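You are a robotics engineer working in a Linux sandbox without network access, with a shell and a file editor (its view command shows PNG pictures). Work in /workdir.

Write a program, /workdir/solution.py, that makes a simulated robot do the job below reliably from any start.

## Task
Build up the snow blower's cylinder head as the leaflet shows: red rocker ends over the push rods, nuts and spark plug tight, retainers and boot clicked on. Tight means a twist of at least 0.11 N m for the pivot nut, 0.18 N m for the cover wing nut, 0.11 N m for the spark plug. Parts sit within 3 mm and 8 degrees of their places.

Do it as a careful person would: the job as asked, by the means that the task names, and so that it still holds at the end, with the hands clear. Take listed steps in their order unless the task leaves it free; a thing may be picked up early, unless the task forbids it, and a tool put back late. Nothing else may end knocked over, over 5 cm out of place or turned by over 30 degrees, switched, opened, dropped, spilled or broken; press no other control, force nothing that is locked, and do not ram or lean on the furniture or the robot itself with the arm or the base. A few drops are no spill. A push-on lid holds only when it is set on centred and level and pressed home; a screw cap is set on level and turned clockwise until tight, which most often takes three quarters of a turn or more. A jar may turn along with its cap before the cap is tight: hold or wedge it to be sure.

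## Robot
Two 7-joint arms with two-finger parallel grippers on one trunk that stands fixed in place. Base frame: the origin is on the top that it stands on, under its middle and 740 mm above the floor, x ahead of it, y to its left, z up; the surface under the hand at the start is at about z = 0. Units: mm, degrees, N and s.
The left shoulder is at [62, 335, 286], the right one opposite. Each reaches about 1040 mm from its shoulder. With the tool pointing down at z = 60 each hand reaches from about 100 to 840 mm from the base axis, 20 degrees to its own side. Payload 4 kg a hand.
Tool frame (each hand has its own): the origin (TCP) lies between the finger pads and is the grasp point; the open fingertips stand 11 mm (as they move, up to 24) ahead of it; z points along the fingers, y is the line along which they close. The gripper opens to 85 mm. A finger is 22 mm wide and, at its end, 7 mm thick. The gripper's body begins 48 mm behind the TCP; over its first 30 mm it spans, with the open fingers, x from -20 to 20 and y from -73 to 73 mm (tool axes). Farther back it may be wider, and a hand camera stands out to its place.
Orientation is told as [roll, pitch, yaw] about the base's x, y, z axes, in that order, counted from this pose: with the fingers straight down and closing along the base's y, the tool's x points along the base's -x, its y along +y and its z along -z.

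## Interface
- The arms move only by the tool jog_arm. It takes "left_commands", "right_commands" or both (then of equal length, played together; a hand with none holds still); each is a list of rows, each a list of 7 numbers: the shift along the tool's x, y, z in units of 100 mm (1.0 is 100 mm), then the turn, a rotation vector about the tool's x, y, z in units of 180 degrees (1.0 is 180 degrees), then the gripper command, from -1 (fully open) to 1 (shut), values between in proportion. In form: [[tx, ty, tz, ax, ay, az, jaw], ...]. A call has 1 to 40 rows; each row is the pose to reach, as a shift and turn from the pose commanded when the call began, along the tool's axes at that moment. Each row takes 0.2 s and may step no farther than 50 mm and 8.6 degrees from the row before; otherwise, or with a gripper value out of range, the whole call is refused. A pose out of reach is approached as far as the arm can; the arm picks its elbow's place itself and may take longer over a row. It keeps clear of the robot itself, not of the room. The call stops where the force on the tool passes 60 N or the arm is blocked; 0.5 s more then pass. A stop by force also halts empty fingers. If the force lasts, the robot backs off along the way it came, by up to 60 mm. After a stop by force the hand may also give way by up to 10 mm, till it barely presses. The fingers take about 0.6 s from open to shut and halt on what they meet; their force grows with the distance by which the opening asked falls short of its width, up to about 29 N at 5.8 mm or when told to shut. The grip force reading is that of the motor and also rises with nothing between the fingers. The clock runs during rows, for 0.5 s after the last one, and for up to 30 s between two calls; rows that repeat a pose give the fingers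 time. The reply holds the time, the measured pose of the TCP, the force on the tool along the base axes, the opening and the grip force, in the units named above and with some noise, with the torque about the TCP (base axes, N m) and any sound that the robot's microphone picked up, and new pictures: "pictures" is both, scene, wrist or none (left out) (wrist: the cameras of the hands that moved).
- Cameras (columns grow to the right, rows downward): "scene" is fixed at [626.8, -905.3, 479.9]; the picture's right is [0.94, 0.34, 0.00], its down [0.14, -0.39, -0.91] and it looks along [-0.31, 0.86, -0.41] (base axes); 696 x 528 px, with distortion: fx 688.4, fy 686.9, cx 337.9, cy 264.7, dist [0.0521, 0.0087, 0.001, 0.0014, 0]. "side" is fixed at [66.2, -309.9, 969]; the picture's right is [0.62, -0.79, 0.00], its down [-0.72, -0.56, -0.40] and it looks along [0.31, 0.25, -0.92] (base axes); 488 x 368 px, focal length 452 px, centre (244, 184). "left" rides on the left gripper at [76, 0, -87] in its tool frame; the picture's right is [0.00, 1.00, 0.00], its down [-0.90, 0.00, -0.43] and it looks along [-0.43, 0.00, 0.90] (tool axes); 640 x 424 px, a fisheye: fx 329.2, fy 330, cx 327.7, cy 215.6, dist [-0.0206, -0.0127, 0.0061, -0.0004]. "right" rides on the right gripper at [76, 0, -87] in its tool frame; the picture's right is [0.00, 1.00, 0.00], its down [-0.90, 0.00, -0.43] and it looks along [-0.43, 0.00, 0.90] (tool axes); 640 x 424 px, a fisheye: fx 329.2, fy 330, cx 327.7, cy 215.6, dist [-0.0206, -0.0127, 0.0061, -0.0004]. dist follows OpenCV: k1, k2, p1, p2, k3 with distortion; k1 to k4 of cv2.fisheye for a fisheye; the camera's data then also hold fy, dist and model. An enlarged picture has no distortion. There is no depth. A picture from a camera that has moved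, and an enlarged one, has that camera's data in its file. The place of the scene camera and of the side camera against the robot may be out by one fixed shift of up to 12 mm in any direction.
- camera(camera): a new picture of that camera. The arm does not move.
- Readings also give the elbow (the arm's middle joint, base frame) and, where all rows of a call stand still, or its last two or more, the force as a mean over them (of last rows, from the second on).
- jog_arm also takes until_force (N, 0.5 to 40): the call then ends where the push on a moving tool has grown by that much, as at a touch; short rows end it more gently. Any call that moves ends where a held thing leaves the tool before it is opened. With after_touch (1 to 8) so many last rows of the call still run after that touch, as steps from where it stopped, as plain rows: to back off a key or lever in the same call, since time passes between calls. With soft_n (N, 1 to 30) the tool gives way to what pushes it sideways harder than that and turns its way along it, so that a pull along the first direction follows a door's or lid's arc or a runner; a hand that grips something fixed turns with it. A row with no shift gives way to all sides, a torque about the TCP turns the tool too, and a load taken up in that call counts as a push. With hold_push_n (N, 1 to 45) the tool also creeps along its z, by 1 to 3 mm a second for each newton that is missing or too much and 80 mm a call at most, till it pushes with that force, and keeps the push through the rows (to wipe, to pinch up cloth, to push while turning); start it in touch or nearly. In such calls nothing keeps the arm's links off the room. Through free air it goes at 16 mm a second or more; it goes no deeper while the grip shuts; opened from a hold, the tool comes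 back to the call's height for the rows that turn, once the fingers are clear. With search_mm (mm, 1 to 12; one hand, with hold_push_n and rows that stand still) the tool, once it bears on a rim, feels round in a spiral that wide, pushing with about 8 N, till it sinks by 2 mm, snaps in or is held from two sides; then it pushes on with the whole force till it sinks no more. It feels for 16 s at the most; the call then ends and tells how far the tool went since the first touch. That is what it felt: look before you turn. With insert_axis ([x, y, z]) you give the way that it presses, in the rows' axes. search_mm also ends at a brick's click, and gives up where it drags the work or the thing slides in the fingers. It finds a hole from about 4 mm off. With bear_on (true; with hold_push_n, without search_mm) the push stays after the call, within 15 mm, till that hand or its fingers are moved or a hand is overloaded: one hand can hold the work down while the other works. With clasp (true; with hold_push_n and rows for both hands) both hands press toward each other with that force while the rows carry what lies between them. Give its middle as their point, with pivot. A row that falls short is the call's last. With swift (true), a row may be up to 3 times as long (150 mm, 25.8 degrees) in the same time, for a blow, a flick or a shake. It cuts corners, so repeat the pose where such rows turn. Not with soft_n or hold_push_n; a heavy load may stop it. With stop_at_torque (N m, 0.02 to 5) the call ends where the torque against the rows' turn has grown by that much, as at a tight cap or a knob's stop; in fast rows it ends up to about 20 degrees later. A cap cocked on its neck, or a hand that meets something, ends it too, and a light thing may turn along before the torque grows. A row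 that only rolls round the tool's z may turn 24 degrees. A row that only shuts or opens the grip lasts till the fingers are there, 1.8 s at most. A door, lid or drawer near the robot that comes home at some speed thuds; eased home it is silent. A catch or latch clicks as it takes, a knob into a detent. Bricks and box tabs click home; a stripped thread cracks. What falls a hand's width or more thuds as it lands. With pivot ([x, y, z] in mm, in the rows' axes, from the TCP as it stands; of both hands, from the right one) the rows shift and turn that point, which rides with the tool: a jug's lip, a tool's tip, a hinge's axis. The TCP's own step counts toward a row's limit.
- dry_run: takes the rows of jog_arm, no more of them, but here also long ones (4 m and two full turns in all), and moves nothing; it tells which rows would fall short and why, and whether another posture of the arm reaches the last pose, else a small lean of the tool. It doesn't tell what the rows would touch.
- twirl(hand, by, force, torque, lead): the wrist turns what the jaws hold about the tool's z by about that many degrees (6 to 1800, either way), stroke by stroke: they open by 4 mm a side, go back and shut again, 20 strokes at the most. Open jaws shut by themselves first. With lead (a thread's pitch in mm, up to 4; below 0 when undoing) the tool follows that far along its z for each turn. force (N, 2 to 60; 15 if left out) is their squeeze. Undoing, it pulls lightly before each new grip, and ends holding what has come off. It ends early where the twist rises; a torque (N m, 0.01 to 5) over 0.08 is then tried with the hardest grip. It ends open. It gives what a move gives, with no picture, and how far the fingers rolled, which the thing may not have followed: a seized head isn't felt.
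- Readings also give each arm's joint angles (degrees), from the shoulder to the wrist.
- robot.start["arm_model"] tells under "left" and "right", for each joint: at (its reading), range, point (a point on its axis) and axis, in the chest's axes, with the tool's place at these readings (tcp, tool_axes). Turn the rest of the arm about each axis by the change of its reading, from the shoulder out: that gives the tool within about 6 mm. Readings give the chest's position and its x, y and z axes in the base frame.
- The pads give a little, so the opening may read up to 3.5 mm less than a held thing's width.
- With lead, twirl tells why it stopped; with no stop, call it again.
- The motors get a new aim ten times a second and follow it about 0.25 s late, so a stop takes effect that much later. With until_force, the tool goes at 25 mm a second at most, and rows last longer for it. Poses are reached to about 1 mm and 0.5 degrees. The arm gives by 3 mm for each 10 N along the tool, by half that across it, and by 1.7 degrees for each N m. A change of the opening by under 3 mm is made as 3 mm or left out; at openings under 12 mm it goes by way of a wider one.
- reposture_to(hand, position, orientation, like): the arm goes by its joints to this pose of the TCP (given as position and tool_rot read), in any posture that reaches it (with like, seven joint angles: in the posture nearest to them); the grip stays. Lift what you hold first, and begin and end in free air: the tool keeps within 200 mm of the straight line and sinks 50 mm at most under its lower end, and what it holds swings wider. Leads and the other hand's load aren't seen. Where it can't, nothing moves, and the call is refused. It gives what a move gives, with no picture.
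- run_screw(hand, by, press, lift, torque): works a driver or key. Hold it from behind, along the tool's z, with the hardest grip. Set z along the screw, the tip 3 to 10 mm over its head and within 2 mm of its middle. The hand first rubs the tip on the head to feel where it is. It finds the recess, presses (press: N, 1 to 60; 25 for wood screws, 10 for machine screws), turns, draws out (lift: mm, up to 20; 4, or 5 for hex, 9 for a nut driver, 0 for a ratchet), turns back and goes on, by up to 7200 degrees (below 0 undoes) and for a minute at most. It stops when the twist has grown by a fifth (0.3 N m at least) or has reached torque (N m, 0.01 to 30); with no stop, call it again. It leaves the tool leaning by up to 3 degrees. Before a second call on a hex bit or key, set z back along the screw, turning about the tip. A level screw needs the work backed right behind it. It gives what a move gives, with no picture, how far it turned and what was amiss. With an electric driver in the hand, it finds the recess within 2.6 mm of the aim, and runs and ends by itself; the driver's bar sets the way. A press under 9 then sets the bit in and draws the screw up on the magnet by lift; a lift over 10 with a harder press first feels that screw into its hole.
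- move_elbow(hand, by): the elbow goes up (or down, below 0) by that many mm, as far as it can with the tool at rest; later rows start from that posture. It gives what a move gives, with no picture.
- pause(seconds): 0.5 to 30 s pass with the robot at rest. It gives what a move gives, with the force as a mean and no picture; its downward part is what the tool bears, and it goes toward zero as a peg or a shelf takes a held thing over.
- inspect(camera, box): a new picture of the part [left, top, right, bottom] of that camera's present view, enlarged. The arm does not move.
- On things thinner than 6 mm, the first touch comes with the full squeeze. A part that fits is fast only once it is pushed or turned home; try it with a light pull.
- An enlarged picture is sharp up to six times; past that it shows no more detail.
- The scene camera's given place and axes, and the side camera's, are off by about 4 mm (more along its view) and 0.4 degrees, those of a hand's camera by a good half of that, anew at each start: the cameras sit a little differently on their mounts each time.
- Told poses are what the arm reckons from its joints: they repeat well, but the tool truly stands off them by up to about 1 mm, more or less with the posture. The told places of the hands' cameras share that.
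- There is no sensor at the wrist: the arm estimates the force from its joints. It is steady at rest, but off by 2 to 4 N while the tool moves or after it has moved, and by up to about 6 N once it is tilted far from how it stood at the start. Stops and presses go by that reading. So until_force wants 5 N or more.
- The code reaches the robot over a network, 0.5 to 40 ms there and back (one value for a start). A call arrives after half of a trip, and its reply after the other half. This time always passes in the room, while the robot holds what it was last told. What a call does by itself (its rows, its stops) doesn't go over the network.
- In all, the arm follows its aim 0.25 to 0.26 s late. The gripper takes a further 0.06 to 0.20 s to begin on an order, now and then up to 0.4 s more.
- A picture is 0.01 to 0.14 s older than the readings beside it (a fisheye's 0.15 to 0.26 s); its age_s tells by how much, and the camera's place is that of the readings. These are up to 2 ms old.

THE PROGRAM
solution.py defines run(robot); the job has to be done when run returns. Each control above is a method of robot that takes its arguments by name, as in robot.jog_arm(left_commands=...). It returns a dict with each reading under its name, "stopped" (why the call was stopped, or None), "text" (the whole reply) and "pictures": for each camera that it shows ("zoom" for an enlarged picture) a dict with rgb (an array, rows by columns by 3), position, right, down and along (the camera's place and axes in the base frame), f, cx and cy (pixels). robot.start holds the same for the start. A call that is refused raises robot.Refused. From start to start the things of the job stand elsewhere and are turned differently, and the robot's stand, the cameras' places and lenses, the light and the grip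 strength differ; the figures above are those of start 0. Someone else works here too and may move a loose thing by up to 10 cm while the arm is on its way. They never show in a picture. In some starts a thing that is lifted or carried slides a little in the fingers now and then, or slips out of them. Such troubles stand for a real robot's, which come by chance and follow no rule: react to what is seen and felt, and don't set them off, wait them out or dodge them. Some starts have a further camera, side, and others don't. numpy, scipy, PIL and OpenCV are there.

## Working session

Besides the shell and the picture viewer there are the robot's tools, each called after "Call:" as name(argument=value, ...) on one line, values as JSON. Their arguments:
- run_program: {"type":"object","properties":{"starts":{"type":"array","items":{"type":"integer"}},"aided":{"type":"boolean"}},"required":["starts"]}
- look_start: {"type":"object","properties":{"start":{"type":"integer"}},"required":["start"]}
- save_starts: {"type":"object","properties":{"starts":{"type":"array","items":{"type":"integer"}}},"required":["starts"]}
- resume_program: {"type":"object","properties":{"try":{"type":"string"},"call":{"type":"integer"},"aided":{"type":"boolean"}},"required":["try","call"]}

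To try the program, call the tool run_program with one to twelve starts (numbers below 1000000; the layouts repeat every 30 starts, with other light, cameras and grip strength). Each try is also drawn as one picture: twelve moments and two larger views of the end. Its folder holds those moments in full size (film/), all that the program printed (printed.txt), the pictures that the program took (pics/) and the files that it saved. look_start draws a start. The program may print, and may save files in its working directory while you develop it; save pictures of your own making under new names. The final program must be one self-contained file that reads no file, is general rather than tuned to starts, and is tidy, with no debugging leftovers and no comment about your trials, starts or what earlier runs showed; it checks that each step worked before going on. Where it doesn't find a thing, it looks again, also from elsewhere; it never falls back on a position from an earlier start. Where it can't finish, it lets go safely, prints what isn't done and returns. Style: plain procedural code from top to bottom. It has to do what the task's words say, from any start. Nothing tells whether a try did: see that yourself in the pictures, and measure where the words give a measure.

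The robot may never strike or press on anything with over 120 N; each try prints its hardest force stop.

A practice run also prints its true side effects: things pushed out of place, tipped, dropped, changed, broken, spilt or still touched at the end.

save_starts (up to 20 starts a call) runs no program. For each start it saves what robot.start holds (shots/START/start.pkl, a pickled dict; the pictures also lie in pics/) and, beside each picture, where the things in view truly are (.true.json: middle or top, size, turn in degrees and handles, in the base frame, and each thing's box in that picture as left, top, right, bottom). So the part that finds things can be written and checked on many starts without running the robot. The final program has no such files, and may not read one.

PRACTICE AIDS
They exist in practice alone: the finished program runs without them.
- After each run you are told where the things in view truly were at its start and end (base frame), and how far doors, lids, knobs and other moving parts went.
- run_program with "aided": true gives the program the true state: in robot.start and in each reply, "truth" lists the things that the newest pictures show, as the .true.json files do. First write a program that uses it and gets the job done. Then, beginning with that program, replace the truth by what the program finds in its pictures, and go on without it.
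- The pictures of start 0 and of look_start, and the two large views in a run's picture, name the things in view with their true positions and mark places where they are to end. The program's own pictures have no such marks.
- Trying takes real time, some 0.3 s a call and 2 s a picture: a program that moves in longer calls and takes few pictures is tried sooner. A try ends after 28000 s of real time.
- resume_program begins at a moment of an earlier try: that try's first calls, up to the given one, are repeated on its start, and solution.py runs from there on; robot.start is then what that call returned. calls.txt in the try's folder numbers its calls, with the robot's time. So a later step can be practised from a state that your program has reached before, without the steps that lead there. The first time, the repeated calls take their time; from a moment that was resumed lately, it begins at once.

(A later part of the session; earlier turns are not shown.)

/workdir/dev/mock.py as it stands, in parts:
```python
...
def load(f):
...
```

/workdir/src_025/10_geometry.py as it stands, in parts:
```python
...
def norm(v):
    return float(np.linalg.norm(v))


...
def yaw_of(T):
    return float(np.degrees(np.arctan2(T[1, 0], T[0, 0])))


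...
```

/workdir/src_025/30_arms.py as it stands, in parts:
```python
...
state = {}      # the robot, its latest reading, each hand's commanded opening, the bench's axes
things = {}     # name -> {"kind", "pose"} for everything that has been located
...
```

```bash
cd /workdir; for s in 126 135; do echo == $s; awk '/=====STEP 9/{p=1} /=====STEP 10/{p=0} p' runs/025_start$s/log.txt | grep -v '^#' | cut -c1-110 | awk '/^stroke/{printf "s%s/%s:%s ", $3,$4,$6; next} {print}' ; done
```

```text
== 126
=====STEP 9 nut t 857.3 real 1683
alike nut [0.71]
examine nut 2 0.71 (array([245.4 , -27.46,   8.53]), array([0.7 , 0.72, 0.  ]))
ring -0.45 0.098
PLAN nut 2 ('right', 2, array([-0.  , -1.  , -0.  ,  0.  , -0.26,  0.  , -0.97, 22.16,  0.97,  0.  , -0.26,  5
standoff 0.6 [ 0.64 -1.82 -0.01 -0.   -0.    0.3 ]
gap 16.7 16.6
TROUBLE the nut was not picked up
forget nut 2 [249.4 -24.5  72.8]
board 0.68 [-0.34 -0.38  0.    0.    0.   -0.21]
alike nut [0.86]
site [240.4 -34.5] 10.0 [(1.11, 'nut')]
found nut 2 [240.27 -35.01   9.65] [0.51 0.48 0.72]
reposture right [113.  31.  44. 127.  -8.  28. -85.] [  81.   26.    0.  126.   32.   33. -127.]
alike nut [0.74]
examine nut 2 0.74 (array([239.64, -34.72,   9.99]), array([0.52, 0.49, 0.7 ]))
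ring 0.54 0.014
ring 0.64 0.015
PLAN nut 2 ('right', 2, array([-0.  , -1.  , -0.  ,  0.  , -0.71,  0.  , -0.71, 10.92,  0.71,  0.  , -0.71, 16
standoff 0.65 [-0.15 -1.04  0.02  0.1  -0.13  0.06]
gap 16.7 16.6
reposture right [-21.  21. -55. 116.   0.  48.  43.] [ 22.  12.   0. 118. -22.  52.  67.]
in hand 0.83 [ 0.39  0.37  1.52  0.09 10.81  0.37]
alike nut [0.57]
examine nut 2 0.57 (array([ 401.85, -181.2 ,   17.84]), array([-0.,  0.,  1.]))
ring 1.0 0.012
ring 0.7 0.01
PLAN nut 2 ('right', 1, array([ 0.97,  0.26,  0.  ,  0.  ,  0.26, -0.97,  0.  ,  0.  ,  0.  ,  0.  , -1.  , 16
reposture right [ 57.  32.  42. 122. -34.  34.  46.] [ 26.  27.   0. 122.   6.  29.   6.]
standoff 0.19 [-1.62 -0.59  0.06 -0.   -0.13 -0.02]
TROUBLE the nut is not seen where it should be under the hand
alike nut [0.77]
examine nut 2 0.77 (array([ 401.54, -181.21,    7.05]), array([-0., -0.,  1.]))
ring 0.88 0.015
ring 0.89 0.013
PLAN nut 2 ('right', 1, array([ 0.5 ,  0.87,  0.  ,  0.  ,  0.87, -0.5 ,  0.  ,  0.  ,  0.  ,  0.  , -1.  , 19
standoff 0.59 [-0.25 -0.1   0.07  0.01  0.23  0.08]
gap 16.7 16.6
head 0.56 [0.1  0.11 0.   0.   0.   0.07]
in hand 0.7 [-1.15  0.21  0.2  -0.   -0.51  0.15]
head 0.53 [-0.04  0.1   0.    0.    0.   -0.12]
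line up 5.3 0.5
landed 1.02
head 0.53 [-1.88  0.24  0.    0.    0.    0.16]
doubt 0.21
on seat nut 2 0.54 [-0.33  1.63  6.21] 1.0 112
range 100 20
s80/80:0.06 s80/80:0.06 s80/80:-0.29 s80/80:0.3 s80/80:0.04 s80/80:0.24 s80/79:-0.11 s80/80:0.13 s80/80:0.06 head 0.6 [ 1.86 -0.22  0.    0.    0.   -0.1 ]
on seat nut 2 0.65 [ 0.03 -0.01  4.37] 0.4 112
range 100 20
s80/80:-0.2 s80/80:-0.01 s80/80:-0.04 s80/80:0.02 s80/80:-0.02 s80/81:-0.02 s80/79:-0.04 s80/81:-0.02 s80/80:-0.01 head 0.59 [-0.12  0.11  0.    0.    0.   -0.01]
on seat nut 2 0.65 [ 0.06 -0.17  1.89] 0.4 110
range 100 20
s80/80:0.0 s80/80:-0.01 s80/81:-0.05 s80/80:0.01 s80/80:0.0 s80/80:-0.04 s80/80:-0.02 s80/80:0.05 s80/80:-0.03 head 0.59 [0.06 0.03 0.   0.   0.   0.04]
on seat nut 2 0.65 [ 0.06 -0.24 -0.02] 0.4 109
range 100 20
s80/80:0.05 s80/79:-0.07 head 0.6 [ 0.03 -0.03  0.    0.    0.   -0.04]
on seat nut 2 0.65 [ 0.17 -0.12 -0.  ] 0.1 -47
range 100 20 100
s11/11:0.16 s11/11:-0.03 s11/11:0.14 s11/11:0.07 s11/11:-0.05 s11/11:0.04 s11/11:0.06 range 100 20 100
s11/11:0.09 s11/11:0.03 s11/11:0.14 s11/11:0.06 s11/11:-0.03 s11/11:0.06 s11/11:0.07 range 100 20 100
s11/11:0.09 s11/11:0.06 s11/11:0.03 s11/11:0.08 s11/10:-0.01 s11/11:-0.09 s11/10:0.11 range 100 20
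s80/81:-0.31 s80/79:0.08 head 0.6 [0.16 0.24 0.   0.   0.   0.05]
on seat nut 2 0.64 [ 0.04 -0.27 -0.08] 0.8 -77
range 100 20 100
s11/11:0.13 s11/11:0.05 s11/11:0.02 s11/11:0.09 s11/11:0.04 s11/11:0.02 s11/11:0.06 TROUBLE the nut does not get tight
head 0.55 [ 0.14 -0.04  0.    0.    0.   -0.04]
on seat nut 2 0.65 [ 0.11  0.09 -0.  ] 0.7 -152
range 100 20
s80/80:0.06 s80/80:0.07 head 0.59 [-0.34 -0.06  0.    0.    0.    0.11]
on seat nut 2 0.67 [ 0.16 -0.13 -0.31] 0.3 44
range 100 20 100
s11/11:0.05 s11/12:-0.11 s11/11:-0.04 s11/11:0.08 s11/12:-0.16 s11/10:-0.21 s11/11:0.09 range 100 20
s80/80:0.06 s80/80:0.08 head 0.6 [ 0.1   0.13  0.    0.    0.   -0.08]
on seat nut 2 0.64 [ 0.14 -0.3  -0.13] 0.1 163
range 100 20 100
s11/11:0.1 s11/11:0.2 s11/11:0.08 s11/11:0.1 CHECKPOINT 10 786
== 135
=====STEP 9 nut t 816.2 real 1502
alike nut [0.8]
examine nut 2 0.8 (array([ 56.14, -36.93,   8.3 ]), array([-0.8,  0.6, -0. ]))
ring -0.79 0.141
PLAN nut 2 ('left', 3, array([ 0.  ,  1.  ,  0.  ,  0.  , -0.61,  0.  , -0.79, 19.45, -0.79,  0.  ,  0.61, -9.
standoff 0.46 [-0.19 -0.48 -0.21  0.1   0.11 -0.07]
gap 16.3 16.6
TROUBLE the nut was not picked up
forget nut 2 [ 88.1 -61.   78.9]
board 0.7 [ 0.05 -1.08  0.    0.    0.   -0.13]
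alike nut [0.83]
site [ 61.1 -37. ] 10.0 [(1.08, 'nut')]
found nut 2 [ 61.21 -37.16   8.18] [-0.95  0.31  0.  ]
alike nut [0.71]
examine nut 2 0.71 (array([ 61.39, -36.09,   8.39]), array([-0.96,  0.29,  0.  ]))
ring -0.82 0.016
ring -0.31 0.058
PLAN nut 2 ('left', 2, array([-0.  , -1.  , -0.  ,  0.  , -0.61,  0.  , -0.79, 19.45,  0.79,  0.  , -0.61,  9.
standoff 0.53 [-1.13  0.25 -0.02 -0.06 -0.18 -0.51]
gap 17.3 16.6
in hand 0.67 [-0.73 -0.24 -0.64 -0.09 -0.19 -0.42]
alike nut [0.84]
examine nut 2 0.84 (array([ 330.11, -452.03,    6.55]), array([0., 0., 1.]))
ring 0.87 0.006
ring 0.87 0.005
PLAN nut 2 ('right', 1, array([ 0.5 , -0.87,  0.  ,  0.  , -0.87, -0.5 ,  0.  ,  0.  ,  0.  ,  0.  , -1.  , 19
standoff 0.61 [-0.34 -0.28  0.02 -0.31 -0.01 -0.12]
gap 16.8 16.6
head 0.59 [-0.02 -0.73  0.    0.    0.    0.09]
in hand 0.68 [-0.3  -0.25  0.72  0.02 -0.25  0.08]
head 0.56 [ 0.05  0.5   0.    0.    0.   -0.04]
line up 5.3 0.3
landed 0.14
head 0.47 [-0.5   0.74  0.    0.    0.    0.1 ]
on seat nut 2 0.64 [-0.18  0.15  4.87] 0.2 -122
range -32 -112
s80/80:0.03 s80/80:-0.03 s80/80:-0.01 s80/80:-0.03 s80/80:-0.01 s80/81:-0.02 s80/80:-0.03 s80/80:0.09 s80/80:0.01 head 0.68 [ 0.64 -1.09  0.    0.    0.   -0.1 ]
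on seat nut 2 0.62 [ 0.1  -0.05  3.49] 0.3 -124
range -32 -112
s80/80:-0.06 s80/81:0.05 s80/80:0.06 s80/80:-0.05 s80/80:0.05 s80/80:0.04 s80/80:0.11 s80/80:0.03 s80/81:0.08 head 0.68 [-0.56  0.04  0.    0.    0.   -0.01]
on seat nut 2 0.63 [-0.03 -0.19  1.87] 0.3 -124
range -32 -112
s80/80:0.0 s80/80:-0.05 s80/80:-0.06 s80/80:-0.09 s80/79:0.0 s80/80:-0.01 s80/80:0.01 s80/80:-0.03 s80/81:0.16 head 0.69 [ 0.39  0.15  0.    0.    0.   -0.08]
on seat nut 2 0.67 [ 0.09 -0.   -0.47] 0.5 -124
range -32 -112
s80/80:-0.04 s80/80:-0.06 head 0.67 [-0.18 -0.36  0.    0.    0.    0.09]
on seat nut 2 0.65 [-0.1  -0.28 -0.49] 0.3 76
range -32 -112 -32
s11/11:0.03 s11/11:0.03 s11/11:0.11 s11/10:0.0 s11/11:0.06 s11/10:0.13 s11/11:-0.04 range -32 -112 -32
s11/10:0.1 s11/11:0.03 s11/10:0.06 s11/11:0.05 s11/11:0.02 s11/11:0.13 s11/11:0.0 range -32 -112 -32
s11/11:0.11 s11/11:0.04 s11/11:0.12 s11/11:0.09 s11/11:-0.03 s11/10:0.11 s11/10:0.07 range -32 -112 -32
s11/11:0.09 s11/11:0.04 s11/11:0.09 s11/12:0.09 s11/11:-0.02 s11/10:0.1 s11/11:0.03 TROUBLE the nut does not get tight
head 0.56 [ 0.64  0.1   0.    0.    0.   -0.14]
on seat nut 2 0.67 [ 0.11  0.06 -0.43] 0.2 134
range -32 -112
s80/80:0.05 s80/80:0.0 head 0.68 [-0.45 -0.24  0.    0.    0.   -0.04]
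on seat nut 2 0.65 [ 0.02 -0.25 -0.64] 0.3 -23
range -32 -112 -32
s11/11:0.11 s11/11:0.06 s11/11:0.08 s11/11:0.14 s11/11:-0.05 s11/10:0.14 s11/11:0.04 range -32 -112 -32
s11/10:0.2 CHECKPOINT 10 765
```

```bash
cd /workdir; grep -l "twirl" runs/*/log.txt runs/*/printed.txt dev/*.py 2>/dev/null | head -20; ls runs | awk -F_ '{c[$1]=c[$1]" "$2} END{for(k in c) print k,c[k]}' | sort | cut -c1-150; for f in dev/x[5-8].py; do echo "--- $f"; cat $f | cut -c1-220; done
```

```text
runs/012_start16/log.txt
runs/012_start18/log.txt
runs/014_start16/log.txt
dev/x3.py
003  start0
004  start0
005  start21 start26 start5 start6
006  start0
007  start17 start21
008  start0 start1 start10 start14 start17 start20 start22 start23 start4 start5 start6 start8
009  start16 start18 start9
010  start16 start9
011  start16
012  start16 start18
013  start16
014  start16
015  start16
016  start16 start25 start7
017  start7
018  start7
019  start0 start1 start13 start16 start17 start18 start21 start25 start28 start5 start8 start9
020  start0
021  start11 start12 start13 start15 start19 start2 start24 start26 start27 start29 start3 start7
022  start32 start33 start35 start37 start38 start39 start44 start47 start49 start54 start55 start59
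023  start61 start65 start67 start68 start70 start71 start72 start79 start81 start83 start86 start88
024  start100 start106 start108 start109 start112 start119 start90 start92 start96 start99
025  start121 start125 start126 start127 start128 start131 start132 start135 start138 start142 start146 start149
--- dev/x5.py
def roll_rows(h,degs,gaps,**kw):
    return control('jog_arm',**{h+'_commands':[[0,0,0,0,0,d/180,1-2*g/OPEN] for d,g in zip(degs,gaps)]},**kw)
def run(robot):
    restore(robot); h='right'; name='nut 1'; seat=pose(None,STEPS[8][1])
    Hd=things['head']['pose']; T0=tool_pose(h)@upright(0,0,0,-40); state['opening'][h]=22
    for e in list(range(20,64,3))+[0,0,0]:
        glide(h,T0@upright(0,0,0,-40),5)
        r=roll_rows(h,[0,e/3,e*2/3,e],[0]*4); a=r[h+'_torque'][2]; g=finger_gap(h); y=yaw_of(inv(T0)@tool_pose(h))
        b=control('pause',seconds=1)[h+'_torque'][2]
        set_opening(h,22); c=state['reading'][h+'_torque'][2]; d=control('pause',seconds=.5)[h+'_torque'][2]
        log('STROKE',e,round(y,1),g,a,b,c,d,'diff',round(a-c,2),round(b-d,2))
    glide(h,shifted(T0,Z*50))
--- dev/x6.py
def over(h,x,y,z,gap,roll=0):
    p=apply(things['head']['pose'],(x,y,z+fingertip(gap))); return rolled(h,p,-Z,roll)
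def zof(h,name):
    th=things[name]; v=snap(h,th['pose'][:3,3],35); cv=fingers_in(v)+covers_in([v])
    T=refine(SHAPES[th['kind']],th['pose'],[v],firmness_of((.3,.3,3,.3,.3,10)),(24,10,5),cv); th['pose']=T
    log('Z',apply(inv(things['head']['pose']),T[:3,3]),yaw_of(T),fit=(th['kind'],T,[v],cv))
def run(robot):
    aided_setup(robot); checkpoint('cal')
    for kind,place in STEPS[10:]:
      try:
        name=kind+' 1'; DBG['tag']=name
        plan=fetch(name,place); h=plan['hand']
        seat=bring_over(name,plan); checkpoint('over_'+name.replace(' ',''))
        lower_in(h,seat,{'plug':-8,'cover':0,'wing nut':-8,'boot':-8}[kind])
        snap(h,held_pose(h)[:3,3],45); checkpoint('landed_'+name.replace(' ',''))
        if kind=='boot':
            let_go(h,28,45); zof(h,name); checkpoint('boot_on')
            top=apply(inv(things['head']['pose']),things[name]['pose'][:3,3])[2]+20
            state['opening'][h]=0; glide(h,over(h,66,0,top+5,0,roll_of(h,tool_pose(h))),10,1)
            for i in range(14):
                glide(h,shifted(tool_pose(h),-Z*2),1,2); log('PUSH',apply(inv(things['head']['pose']),apply(tool_pose(h),(0,0,fingertip(0))))[2],tool_force(h))
                if tool_force(h)[2]>28: break
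            glide(h,shifted(tool_pose(h),Z*40),5); zof(h,name); break
        let_go(h,48 if kind=='wing nut' else plan['place']['opening'],14 if kind!='cover' else 40)
        if kind=='plug':
            zof(h,name); checkpoint('plug_in')
            T=over(h,66,0,BOSS_TOP+22,12); state['opening'][h]=20; follow(h,sweep(h,tool_pose(h),T)); 
            for i in range(16):
                tw=stroke(h,T,-90,90,20)
                if i%2: zof(h,name)
            checkpoint('plug_down')
            glide(h,shifted(tool_pose(h),Z*50))
        if kind=='wing nut':
            zof(h,name); checkpoint('wing_on')
            W=things[name]['pose']; T=over(h,*CENTRE_STUD,DECK+78.6+2.5,16); T=min([pose(turn(Z*(yaw_of(W)+k))@np.diag([-1.,1,-1]),T[:3,3]) for k in (0,180)],key=lambda T:abs(roll_of(h,T)-75))
            if roll_of(h,T)>-10: log('roll',roll_of(h,T))
            sgn=1; follow(h,sweep(h,tool_pose(h),T))
            for i in range(4):
                tw=stroke(h,T,0,180,48,12,stop_at_torque=0.3); zof(h,name)
                if state['reading'] and abs(wrap(yaw_of(inv(T)@tool_pose(h))-180))>10: break
            checkpoint('wing_part')
            glide(h,shifted(tool_pose(h),Z*50))
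        things[name]['seat']=inv(things['head']['pose'])@things[name]['pose']
        checkpoint('done_'+name.replace(' ',''))
      except Trouble as e:
        log('TROUBLE',e); print(e); h=state['hand']; state['held'][h]=None; set_opening(h,40); glide(h,shifted(tool_pose(h),Z*60))
    print('real',round(time.time()-DBG['t0']),'cpu',round(time.process_time()))
--- dev/x7.py
def over(h,x,y,z,gap,roll=0):
    p=apply(things['head']['pose'],(x,y,z+fingertip(gap))); return rolled(h,p,-Z,roll)
def zof(h,name):
    th=things[name]; v=snap(h,th['pose'][:3,3],35); cv=fingers_in(v)+covers_in([v])
    T=refine(SHAPES[th['kind']],th['pose'],[v],firmness_of((.3,.3,3,.3,.3,10)),(24,10,5),cv); th['pose']=T
    log('Z',apply(inv(things['head']['pose']),T[:3,3]),yaw_of(T),fit=(th['kind'],T,[v],cv))
def run(robot):
    restore(robot); h='right'
    if 'seat' in things['plug 1']:
        name='wing nut 1'; W=things[name]['pose']; T=over(h,*CENTRE_STUD,DECK+78.6+2.5,16); T=min([pose(turn(Z*(yaw_of(W)+k))@np.diag([-1.,1,-1]),T[:3,3]) for k in (0,180)],key=lambda T:abs(roll_of(h,T)-75))
        for i in range(16):
            tw=stroke(h,T,0,180,48,12,stop_at_torque=0.3); y=yaw_of(inv(T)@tool_pose(h))%360
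            if i%2 or abs(y-180)>10: zof(h,name)
            if abs(y-180)>10: break
        look_at_head(h,things['head']['pose'][:3,3]+50*Z)
        for i in range(3):
            tw=stroke(h,T,y,y+8,48,2); y=yaw_of(inv(T)@tool_pose(h))%360; zof(h,name); look_at_head(h,things['head']['pose'][:3,3]+50*Z)
    else:
        name='plug 1'; T=over(h,66,0,BOSS_TOP+22,12)
        for i in range(5): stroke(h,T,-30+i,-10+i,20,10)
        set_opening(h,32); zof(h,name); W=things[name]['pose']
        T=over(h,66,0,BOSS_TOP+3.5,20); T=min([pose(turn(Z*(yaw_of(W)+k))@np.diag([-1.,1,-1]),T[:3,3]) for k in range(30,390,60)],key=lambda T:abs(roll_of(h,T)))
        follow(h,sweep(h,tool_pose(h),shifted(T,Z*18))); glide(h,T,5,1,until_force=8); zof(h,name)
        for e in (0,2,4,6,9,12,20):
            stroke(h,T,0,e+.01,32,2); zof(h,name); look_at_head(h,things['head']['pose'][:3,3]+50*Z)
    glide(h,shifted(tool_pose(h),Z*50))
--- dev/x8.py
def SIDE(h): return 1 if h=='right' else -1
def fkq(hand,q):
    s=SIDE(hand); R=turn(Z*s*q[0]); p=shoulder(hand)-R@Y*12*s
    R=R@turn(Y*q[1])@turn(-Z*s*q[2]); p=p+R@(0,12.8*s,421.)
    R=R@turn(Y*q[3])@turn(-Z*s*q[4]); p=p+R@Z*314.4
    R=R@turn(Y*q[5])@turn(Z*(180-s*q[6])); return pose(R,p+R@Z*309.5)
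def ikq(hand,T,sw):
    s=SIDE(hand); w=T[:3,3]-309.5*T[:3,2]-shoulder(hand); d=np.clip(norm(w),120,734); n=unit(w)
    al=(d*d+421**2-314.4**2)/(2*d); up=turn(n*sw)@unit(Z-n*n[2]); e=al*n+np.sqrt(421**2-al*al)*up
    R=np.eye(3); q=[]
    for v,sg in((e,s),(w-e,-s),(T[:3,2],-s)):
        l=R.T@unit(v); a=np.degrees(np.arctan2(l[1],l[0])); b=np.degrees(np.arccos(np.clip(l[2],-1,1))); q+=[sg*a,b]; R=R@turn(Z*a)@turn(Y*b)
    return np.array(q+[-s*wrap(yaw_of(R.T@T[:3,:3])-180)])
def rep(hand,T,q):
    q0=np.array(state['reading'][hand+'_joint angles']); t0=state['reading']['clock']; r0=time.time()
    P=np.array([fkq(hand,q0+t*(q-q0))[:3,3] for t in np.linspace(0,1,21)]); u=unit(P[-1]-P[0]); dd=P-P[0]; al=np.clip(dd@u,0,norm(P[-1]-P[0]))
    dev=np.linalg.norm(dd-al[:,None]*u,axis=1).max(); sink=min(P[0,2],P[-1,2])-P[:,2].min()
    msg='dq %s max %d dist %d dev %d sink %d'%((q-q0).round().astype(int),np.abs(q-q0).max(),norm(P[-1]-P[0]),dev,sink)
    try:
        r=control('reposture_to',hand=hand,position=T[:3,3].tolist(),orientation=Rotation.from_matrix(T[:3,:3]@DOWN.T).as_euler('xyz',degrees=True).tolist(),like=q.tolist())
        ex=[l for l in r['text'].split('\n') if not l.startswith(('clock','left_','right_','chest ','stops so far','hardest press'))]
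        print(msg,'| t %.1f real %.1f'%(r['clock']-t0,time.time()-r0),'qerr',(np.array(r[hand+'_joint angles'])-q).round().astype(int),'perr',step_between(T,tool_pose(hand)).round(1),ex)
    except state['robot'].Refused as e: print(msg,'REFUSED',e)
def run(robot):
    begin(robot); rng=np.random.default_rng(1)
    T=pose(turn(Z*140)@DOWN,(250,150,420)); rep('left',T,ikq('left',T,0))
    T=rolled('left',shoulder('left')+[330,-200,610],unit([1,-.6,0]),0); rep('left',T,ikq('left',T,0))
    n=0
    while n<22:
        p=np.array([rng.uniform(120,520),0,rng.uniform(260,400)]); p[1]=rng.uniform(-150,60)+200-p[0]
        T=pose(turn(Z*rng.uniform(0,360))@turn(Y*rng.choice([0,0,20,45]))@DOWN,p); q=ikq('right',T,30)
        if q[3]>140 or q[5]>112 or abs(q[6])>165 or abs(q[4])>160: continue
        rep('right',T,q); n+=1
        if n%6==0: rep('right',shifted(T,X*15),ikq('right',shifted(T,X*15),30))
        if n%8==0: rep('right',T,ikq('right',T,0))
    T=rolled('right',shoulder('right')+[350,-350,610],unit([1,-1,0]),0); rep('right',T,ikq('right',T,0))
    T=rolled('right',np.array([300,-100,300.]),-Z,0); rep('right',T,ikq('right',T,30))
```

```bash
cd /workdir; cat dev/x3.py | cut -c1-250; grep -h "twirl" runs/012_start16/log.txt runs/014_start16/log.txt | cut -c1-520 | head -20; echo; grep -h STROKE runs/01[3-6]_start16/log.txt | head -40; python3 - <<'E'
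import pickle
G=pickle.load(open('/workdir/tmp/drops.pkl','rb')); print(G[0][-1]['truth'][:3])
E
```

```text
def tw(h,seat,**kw):
    r=control('twirl',hand=h,**kw); log('H',height_over(h,seat),finger_gap(h)); snap(h,held_pose(h)[:3,3],45)
def run(robot):
    aided_setup(robot); checkpoint('cal')
    A=things['head']['pose'][1,3]>-240
    cnt={}
    for kind,place in (STEPS[6:10] if A else STEPS[10:]):
      try:
        cnt[kind]=cnt.get(kind,0)+1; name='%s %d'%(kind,cnt[kind]); DBG['tag']=name
        plan=fetch(name,place); h=plan['hand']
        seat=bring_over(name,plan); checkpoint('over_'+name.replace(' ',''))
        lower_in(h,seat,2 if kind in('rocker','cover') else 14)
        snap(h,held_pose(h)[:3,3],45); checkpoint('landed_'+name.replace(' ',''))
        if kind in('nut','plug','wing nut'):
            if name!='nut 2':
                tw(h,seat,by=360,lead=1.25,force=15,torque=0.25)
                tw(h,seat,by=1800,lead=1.25,force=15,torque=0.25)
        if kind=='boot':
            for i in range(8):
                glide(h,shifted(tool_pose(h),-Z*2),1,2); log('PUSH',height_over(h,seat),tool_force(h))
                if tool_force(h)[2]>22: break
            glide(h,shifted(tool_pose(h),Z*tool_force(h)[2]*.3),1,2)
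        let_go(h,plan['place']['opening'],60)
        things[name]['seat']=inv(things['head']['pose'])@things[name]['pose']
        snap(h,things[name]['pose'][:3,3],45)
        checkpoint('done_'+name.replace(' ',''))
      except Trouble as e:
        log('TROUBLE',e); print(e); h=state['hand']; state['held'][h]=None; glide(h,shifted(tool_pose(h),Z*60))
    print('real',round(time.time()-DBG['t0']),'cpu',round(time.process_time()))
#90 twirl right {'by': 360, 'lead': 1.25, 'force': 15, 'torque': 0.25} t 200.8 p [281.9, -210.2, 129.2] r [0.3, 0.6, 152.2] F [-3.1, 1.6, -0.3] T [0.02, -0.03, 0.1] g 25.7 0.0 q [47, 10, 21, 136, -6, 34, -50] ['fingers rolled: 61.0', 'strokes: 3', 'stopped: the twist at the wrist rose to the torque asked for']
#92 twirl right {'by': 1800, 'lead': 1.25, 'force': 15, 'torque': 0.25} t 212.0 p [280.2, -210.4, 129.8] r [0.4, 0.8, 148.2] F [-3.9, 0.5, 0.6] T [-0.03, 0.05, -0.07] g 25.7 0.1 q [48, 10, 22, 136, -5, 34, -54] ['fingers rolled: 2.0', 'strokes: 2', 'stopped: the twist at the wrist rose to the torque asked for']
#91 twirl right {'by': 80, 'torque': 0.15, 'force': 15} t 378.5 p [283.8, -210.8, 129.5] r [0.4, 0.5, -177.2] F [0.7, -0.1, -0.8] T [-0.06, -0.03, 0.12] g 26.1 0.1 q [37, 10, 9, 136, -2, 34, -23] ['fingers rolled: 80.0', 'strokes: 2']
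#94 twirl right {'by': 80, 'torque': 0.15, 'force': 15} t 388.1 p [285.0, -210.9, 130.6] r [0.3, 0.5, -177.1] F [-0.6, 0.3, -2.8] T [-0.1, -0.04, 0.16] g 26.1 0.0 q [30, 10, 2, 135, 0, 34, -25] ['fingers rolled: 80.0', 'strokes: 2']
#97 twirl right {'by': 80, 'torque': 0.15, 'force': 15} t 398.0 p [284.5, -211.0, 129.2] r [0.4, 0.9, -177.3] F [1.0, 1.1, -1.5] T [-0.18, 0.0, -0.09] g 26.1 0.0 q [30, 10, 2, 136, 1, 33, -26] ['fingers rolled: 80.0', 'strokes: 2']
#100 twirl right {'by': 80, 'torque': 0.15, 'force': 15} t 407.6 p [284.4, -211.0, 129.8] r [0.3, 0.5, -177.0] F [-0.2, 0.3, -0.9] T [-0.14, -0.03, 0.0] g 26.1 0.0 q [29, 10, 0, 136, 1, 34, -26] ['fingers rolled: 80.0', 'strokes: 2']
#103 twirl right {'by': 80, 'torque': 0.15, 'force': 15} t 417.2 p [284.5, -210.8, 129.9] r [0.5, 0.6, -177.1] F [0.9, -0.2, -1.5] T [0.12, 0.17, -0.06] g 26.1 0.1 q [28, 10, 0, 136, 1, 34, -27] ['fingers rolled: 80.0', 'strokes: 2']
#106 twirl right {'by': 80, 'torque': 0.15, 'force': 15} t 427.0 p [284.5, -210.9, 129.9] r [0.3, 0.7, -177.3] F [0.3, 1.7, -0.9] T [-0.4, 0.04, 0.05] g 25.7 0.0 q [27, 10, -1, 136, 2, 34, -27] ['fingers rolled: 80.0', 'strokes: 2']
#109 twirl right {'by': 80, 'torque': 0.15, 'force': 15} t 436.6 p [284.6, -210.7, 130.7] r [0.5, 1.0, -176.8] F [-0.9, 0.5, -1.7] T [-0.31, -0.19, -0.02] g 26.1 0.1 q [27, 10, -2, 136, 2, 34, -28] ['fingers rolled: 80.0', 'strokes: 2']

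STROKE 0 0.1 -0.02 16.8 [ 0.4  0.6 -1. ]
STROKE 1 0.01 -0.1 16.8 [ 0.4  0.9 -2. ]
STROKE 2 0.02 -0.06 17.2 [ 1.   1.3 -1. ]
STROKE 3 -0.13 -0.05 16.8 [ 0.6  0.  -0.5]
STROKE 4 -0.14 0.06 16.8 [ 0.4  1.  -1.1]
STROKE 5 -0.05 0.11 17.2 [ 1.2  1.1 -0.9]
STROKE 6 0.12 -0.07 16.8 [ 2.4  1.1 -0.8]
STROKE 7 -0.16 -0.09 16.8 [ 0.1  0.5 -0.7]
STROKE 8 0.11 0.02 17.2 [ 1.4  0.4 -1.6]
STROKE 9 0.09 0.05 16.8 [ 0.3 -0.3 -1.4]
STROKE 10 -0.03 0.01 16.8 [ 1.5  0.6 -2.2]
STROKE 11 -0.02 0.01 17.2 [-0.2  0.8 -0.6]
STROKE 12 0.14 -0.02 16.8 [ 0.2  1.8 -1.2]
STROKE 13 -0.12 -0.08 16.8 [ 0.9  1.6 -1. ]
STROKE 14 -0.08 0.05 17.2 [ 0.8  1.4 -0.2]
STROKE 15 0.08 0.04 16.8 [0.5 0.3 1.4]
STROKE 16 0.03 0.0 16.8 [-0.2  0.7 -0.3]
STROKE 17 0.1 -0.03 17.2 [ 0.9  0.7 -1.9]
STROKE 18 0.05 0.09 16.8 [ 0.5  0.5 -1.7]
STROKE 19 -0.07 -0.07 16.8 [ 0.7  0.9 -1.5]
STROKE 20 -0.06 0.01 17.2 [ 0.9  1.  -4.6]
STROKE 21 0.14 -0.05 16.8 [ 0.6  0.8 -2. ]
STROKE 22 0.07 0.05 16.8 [ 0.8  0.9 -0.8]
STROKE 23 -0.06 -0.21 17.2 [ 0.2  1.  -1.2]
STROKE 24 -0.09 -0.02 16.8 [-2.7  2.1 -1.3]
STROKE 25 -0.11 -0.01 16.8 [-0.3  0.8 -1.8]
STROKE 26 -0.09 -0.18 17.2 [-0.5  3.8 -1.8]
STROKE 27 0.03 0.07 16.8 [ 0.4  3.8 -2.1]
STROKE 28 -0.01 0.06 16.8 [-0.2  0.4 -1. ]
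STROKE 29 0.04 -0.12 17.2 [ 0.2  0.4 -1.6]
STROKE 30 -0.01 -0.04 17.2 [ 0.5  0.5 -1.7]
STROKE 31 0.07 0.06 16.8 [ 2.3  0.5 -1.1]
STROKE 32 0.07 0.02 17.2 [ 1.5  0.6 -1.5]
STROKE 33 -0.1 0.03 17.2 [ 0.8 -1.2 -1.6]
STROKE 34 0.03 0.15 16.8 [ 4.1  0.3 -4. ]
STROKE 35 0.06 -0.1 17.2 [ 2.2  0.3 -1.6]
STROKE 36 0.2 0.04 17.2 [ 0.2  1.2 -0.6]
STROKE 37 -0.2 0.04 16.5 [ 0.   0.3 -1.6]
STROKE 38 -0.1 0.01 17.2 [-0.5 -0.2 -1.4]
STROKE 39 -0.16 0.1 17.2 [ 0.5  1.3 -0.7]
[{'name': 'cylinder head', 'centre': [303.0, -58.0, 72.0], 'size': [200.0, 150.0, 144.0], 'yaw': 40.0, 'tilt': 0, 'foot_top_z': [0.0, 144.0]}, {'name': 'valve spring', 'centre': [105.0, -35.0, 11.0], 'size': [20.0, 20.0, 22.0], 'yaw': 115.0, 'tilt': 0, 'foot_top_z': [0.0, 22.0]}, {'name': 'push rod', 'centre': [117.0, 180.0, 45.0], 'size': [6.0, 6.0, 66.0], 'yaw': -45.0, 'tilt': 0, 'foot_top_z': [12.0, 78.0]}]
```

```bash
cd /workdir; grep -h STROKE runs/015_start16/log.txt runs/016_start16/log.txt | head -24; grep -h "pause" runs/015_start16/log.txt | cut -c1-200 | head -6; echo; for r in runs/025_*; do awk -v r=${r##*start} '/=====STEP/{k=$3} /^stroke/ && ($3==11||$3==3||$3==7){s[k]=s[k]" "$6} /^range/{s[k]=s[k]" |"} END{print r; for(k in s) print "   ",k,s[k]}' $r/log.txt | sed 's/| | | | |/#/; s/| | |/#/g; s/ 0\./ ./g; s/-0\./-./g'; done
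```

```text
STROKE 20 -20.5 17.2 0.17 0.14 -0.03 -0.03 diff 0.2 0.17
STROKE 23 -17.4 17.2 0.29 0.23 0.11 0.12 diff 0.18 0.11
STROKE 26 -14.1 17.2 0.27 0.11 0.11 0.12 diff 0.16 -0.01
STROKE 29 -11.3 17.2 -0.08 -0.23 -0.24 -0.24 diff 0.16 0.01
STROKE 32 -8.0 17.2 -0.01 -0.06 -0.16 -0.17 diff 0.15 0.11
STROKE 35 -5.3 17.2 0.07 0.04 -0.01 -0.02 diff 0.08 0.06
STROKE 38 -2.0 16.8 0.15 0.03 0.05 0.05 diff 0.1 -0.02
STROKE 41 0.5 16.8 0.09 0.01 -0.04 -0.04 diff 0.13 0.05
STROKE 44 3.7 16.5 0.16 0.1 -0.01 -0.02 diff 0.17 0.12
STROKE 47 6.8 16.8 0.2 0.13 0.0 0.0 diff 0.2 0.13
STROKE 50 9.6 16.8 0.29 0.22 0.06 0.06 diff 0.23 0.16
STROKE 53 12.8 16.8 0.24 0.16 0.02 0.04 diff 0.22 0.12
STROKE 56 16.0 17.2 0.2 0.18 0.0 0.01 diff 0.2 0.17
STROKE 59 18.7 17.2 0.16 0.14 -0.05 -0.04 diff 0.21 0.18
STROKE 62 22.2 17.2 0.29 0.26 0.12 0.12 diff 0.17 0.14
STROKE 0 -40.3 17.2 0.11 0.13 0.15 0.15 diff -0.04 -0.02
STROKE 0 -39.7 17.2 0.11 0.11 0.1 0.1 diff 0.01 0.01
STROKE 0 -39.8 17.2 0.03 0.1 0.07 0.07 diff -0.04 0.03
#92 pause right {'seconds': 1} t 524.5 p [285.5, -208.1, 129.4] r [1.0, 0.3, -117.0] F [4.8, -0.1, -1.4] T [-0.29, -0.18, 0.14] g 17.2 32.4 q [92, 34, 91, 137, -44, 52, 92] 
#94 pause right {'seconds': 0.5} t 526.9 p [285.5, -208.1, 129.4] r [1.0, 0.2, -117.0] F [0.5, 0.5, -1.4] T [-0.24, -0.03, -0.03] g 22.1 0.0 q [92, 33, 91, 137, -44, 52, 92] 
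#97 pause right {'seconds': 1} t 531.1 p [284.9, -209.4, 129.3] r [0.8, 0.6, -120.3] F [3.6, -0.4, 1.4] T [-0.21, -0.29, 0.23] g 17.2 32.7 q [92, 34, 92, 138, -45, 52, 90] 
#99 pause right {'seconds': 0.5} t 533.5 p [284.9, -209.4, 129.3] r [0.7, 0.6, -120.3] F [-0.9, -0.2, -0.5] T [-0.15, -0.15, 0.12] g 22.1 0.2 q [92, 34, 91, 138, -45, 52, 90] 
#102 pause right {'seconds': 1} t 537.7 p [284.2, -209.5, 128.8] r [1.1, 0.9, -123.4] F [8.3, -3.0, -0.9] T [-0.11, -0.07, 0.11] g 17.2 32.7 q [93, 35, 93, 138, -46, 53, 88] 
#104 pause right {'seconds': 0.5} t 540.1 p [284.3, -209.6, 128.7] r [1.0, 0.9, -123.4] F [0.5, 0.1, -1.1] T [-0.14, -0.07, 0.12] g 22.1 0.2 q [93, 35, 93, 138, -46, 52, 88] 

121
    nut  # .13 .05 -.01 .11 .06 .12 .09 .01 | .11 .08 .0 .19 # | | .06 -.03 .18 .02 .07 .06 .06
    wing  # .04 .02 .06 .1 .39
    plug  # | .16 .14 .27
125
126
    nut  # .17 .01 .08 .11 # | | .16 -.03 .14 .07 -.05 .04 .06 | .09 .03 .14 .06 -.03 .06 .07 | .09 .06 .03 .08 -.01 -.09 .11 | | .13 .05 .02 .09 .04 .02 .06 | | .05 -.11 -.04 .08 -.16 -.21 .09 | | .1 .2 .08 .1
    wing  # | -.04 .06 -.01 .34 .27
    plug  # | .04 .17 .19 .2 .6
127
    nut  # .09 .13 .06 .12 .02 .01 .15 # | | .11 .0 .09 .12 .06 .1 .08 | .16
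    wing  # .01 .09 .08 .13 .2 .36
    plug  # | .2 .18 .23
128
    nut  # | .16 .17 .22 # | | .12 .04 .21
    wing  # | .12 .08 .31
    plug  # | .46
131
    nut  # | .17 .11 .02 .0 .19 # | | .01 .14 .09 .04 .21
    wing  # .04 .09 .21 .27
    plug  # | .25 .63
132
    nut  # .24 .21 # | | .09 .0 .18 .12
    wing  # .06 .04 .15 .3
    plug  # | .49
135
    nut  # .02 .03 .07 -.07 .17 .22 # | | .03 .03 .11 .0 .06 .13 -.04 | .1 .03 .06 .05 .02 .13 .0 | .11 .04 .12 .09 -.03 .11 .07 | .09 .04 .09 .09 -.02 .1 .03 | | .11 .06 .08 .14 -.05 .14 .04 | .2
    wing  # .02 .03 .14 .2 .34
    plug  # | .21 .19 .32
138
    nut  # .07 .04 .06 .12 .04 .08 .08 .01 | .1 -.04 .1 .1 .05 .08 .09 .02 | .17 # | | .14 .07 .11 .12 -.01 .17
    wing  # .05 .05 .05 .28
    plug  # | .1 .19 .16 .36
142
    nut  # .16 .02 .08 .1 # | | .09 .01 .16 .06 .01 .07 .15
    wing  # | -.02 .09 .13 .09 .58
    plug  # .05 .29 .32
146
    nut  # .07 .0 .29 # | | .09 .0 .17 .15
    wing  # | .05 .09 .19 .23 .14 .32
    plug  # | .18 .22 .2 .17 .64
149
    nut  # .04 .12 .05 .05 .07 .06 .05 .18 # | | .17 .0 .05 .1 -.02 .02 .17 | .11
    wing  # -.11 .04 .17 .19 .27
    plug  # | .21 .18 .2 .61
```

```bash
cd /workdir/dev; export OMP_NUM_THREADS=1; cat t_why.py | head -50; cat > ../tmp/w.py <<'E'
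import sys; sys.path.insert(0,'/workdir/dev')
from mock import *
for w in sys.argv[1:]:
    load('worlds/'+w)
    for n,t in things.items():
        if norm(t['pose'][:2,3])<130 and 'trunk' not in n: print(w,n,t['pose'][:3,3],t['pose'][:3,2])
    print(state['bench'][:3,3],yaw_of(state['bench']),things['small board']['pose'][:3,3])
E
python3 ../tmp/w.py 4 13; ls ../shots | head -40
```

```text
from mock import *
import mock, collections
def why(w,kind):
    load('worlds/%d'%w)
    for name in loose_parts([kind]):
        P=things[name]['pose']; cloud=obstacles([name],P[:3,3]); own=SHAPES[kind]['cloud']
        near=sorted((round(cKDTree(apply(t['pose'],SHAPES[t['kind']]['cloud'])).query(apply(P,own))[0].min()),n) for n,t in things.items() if n!=name)[:4]
        out=''
        for hand in HANDS:
            activate(hand); c=collections.Counter(); fam={}; ok=[]
            for g in grasps(kind,P):
                T=P@g['pose']; f=g['family']
                if f not in fam: fam[f]='reach' if reach_margin(hand,T)<3 else 'arm' if not within_reach(hand,T) else 'palm' if palm_clearance(T,cloud)<0 else 0
                if fam[f]: c[fam[f]]+=1; continue
                if sum(1 for x in ok if x['family']==f)>0: continue
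                if finger_clearance(T,g['width'],g['width']+7,cloud)<.8: c['finger']+=1; continue
                a=access(hand,T,g['width'],cloud)
                if not a: c['way']+=1; continue
                if hull_distance(finger_hull(a['opening'],a['opening']),apply(inv(g['pose']),own))<1.5: c['own']+=1; continue
                ok.append(g)
            out+=' | %s %s ok %d %s'%(hand,dict(c),len(ok),sorted({(g['width'],round(angle((P@g['pose'])[:3,2],-Z)/15)*15) for g in ok}))
        if P[2,2]<.99 or ' ok 0' in out.split('|')[2]: print(w,name,P[:3,3].round(),'up',P[2,:3],'low',round(lowest(kind,P),1),near,out,flush=True)
for a in sys.argv[1:]: w,k=a.split(':'); why(int(w),k)
4 spring 1 [107.79  40.44  22.29] [-0.  0.  1.]
4 spring 2 [ 66.73 -12.76  10.03] [ 0.71  0.7  -0.  ]
[132.47  81.03   0.  ] -44.83770032854999 [130.47  81.77  -1.28]
13 spring 1 [104.27 -41.28  10.51] [0.72 0.7  0.  ]
13 retainer 2 [-7.32 68.12  4.49] [ 0. -0.  1.]
13 spring 2 [65.11 79.17 23.03] [-0.  0.  1.]
[134.77  79.12   0.  ] -45.1207917888042 [130.87  81.4    0.  ]
0
1
10
11
12
13
14
15
16
17
18
19
2
20
21
22
23
24
25
26
27
28
29
3
4
5
6
7
8
9
```

```bash
cd /workdir/dev; export OMP_NUM_THREADS=1; timeout 250 python3 t_why.py 4:spring 13:retainer; cd ..; ls shots/4/pics shots/13/pics; python3 - <<'E'
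import cv2,numpy as np,glob
ims=[]
for k in (4,13):
    for n in ('scene','side'):
        f=glob.glob('/workdir/shots/%d/pics/*%s.png'%(k,n))
        if f:
            im=cv2.imread(f[0]); 
            if n=='scene': im=cv2.resize(im[130:330,0:260],None,fx=2.5,fy=2.5,interpolation=cv2.INTER_CUBIC)
            ims.append(cv2.resize(im,(650,500)))
cv2.imwrite('/workdir/tmp/m.png',np.hstack(ims))
E
```

```text
4 spring 2 [ 67. -13.  10.] up [ 1.  0. -0.] low -0.0 [(4, 'trunk'), (17, 'small board'), (46, 'spring 1'), (52, 'retainer 2')]  | left {'palm': 665, 'arm': 494, 'reach': 473, 'finger': 34} ok 0 [] | right {'palm': 531, 'arm': 451, 'reach': 655, 'finger': 29} ok 0 []
13 retainer 1 [178. -21.  12.] up [ 0.78 -0.05  0.63] low 1.5 [(2, 'small board'), (20, 'head'), (51, 'spring 1'), (70, 'rocker 2')]  | left {'finger': 198, 'reach': 459, 'palm': 173, 'way': 33, 'arm': 70} ok 10 [(22, 0), (22, 15)] | right {'finger': 302, 'palm': 308, 'reach': 131, 'arm': 110, 'way': 43} ok 21 [(22, 0), (22, 15), (22, 30), (22, 45)]
13 retainer 2 [-7. 68.  4.] up [ 0. -0.  1.] low 0.6 [(6, 'trunk'), (12, 'small board'), (53, 'spring 2'), (86, 'nut 1')]  | left {'arm': 400, 'reach': 291, 'palm': 87, 'finger': 38} ok 0 [] | right {'arm': 502, 'reach': 141, 'palm': 105, 'finger': 68} ok 0 []
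shots/13/pics:
000_left.json
000_left.png
000_left.true.json
000_right.json
000_right.png
000_right.true.json
000_scene.json
000_scene.png
000_scene.true.json
000_side.json
000_side.png
000_side.true.json

shots/4/pics:
000_left.json
000_left.png
000_left.true.json
000_right.json
000_right.png
000_right.true.json
000_scene.json
000_scene.png
000_scene.true.json
000_side.json
000_side.png
000_side.true.json
```

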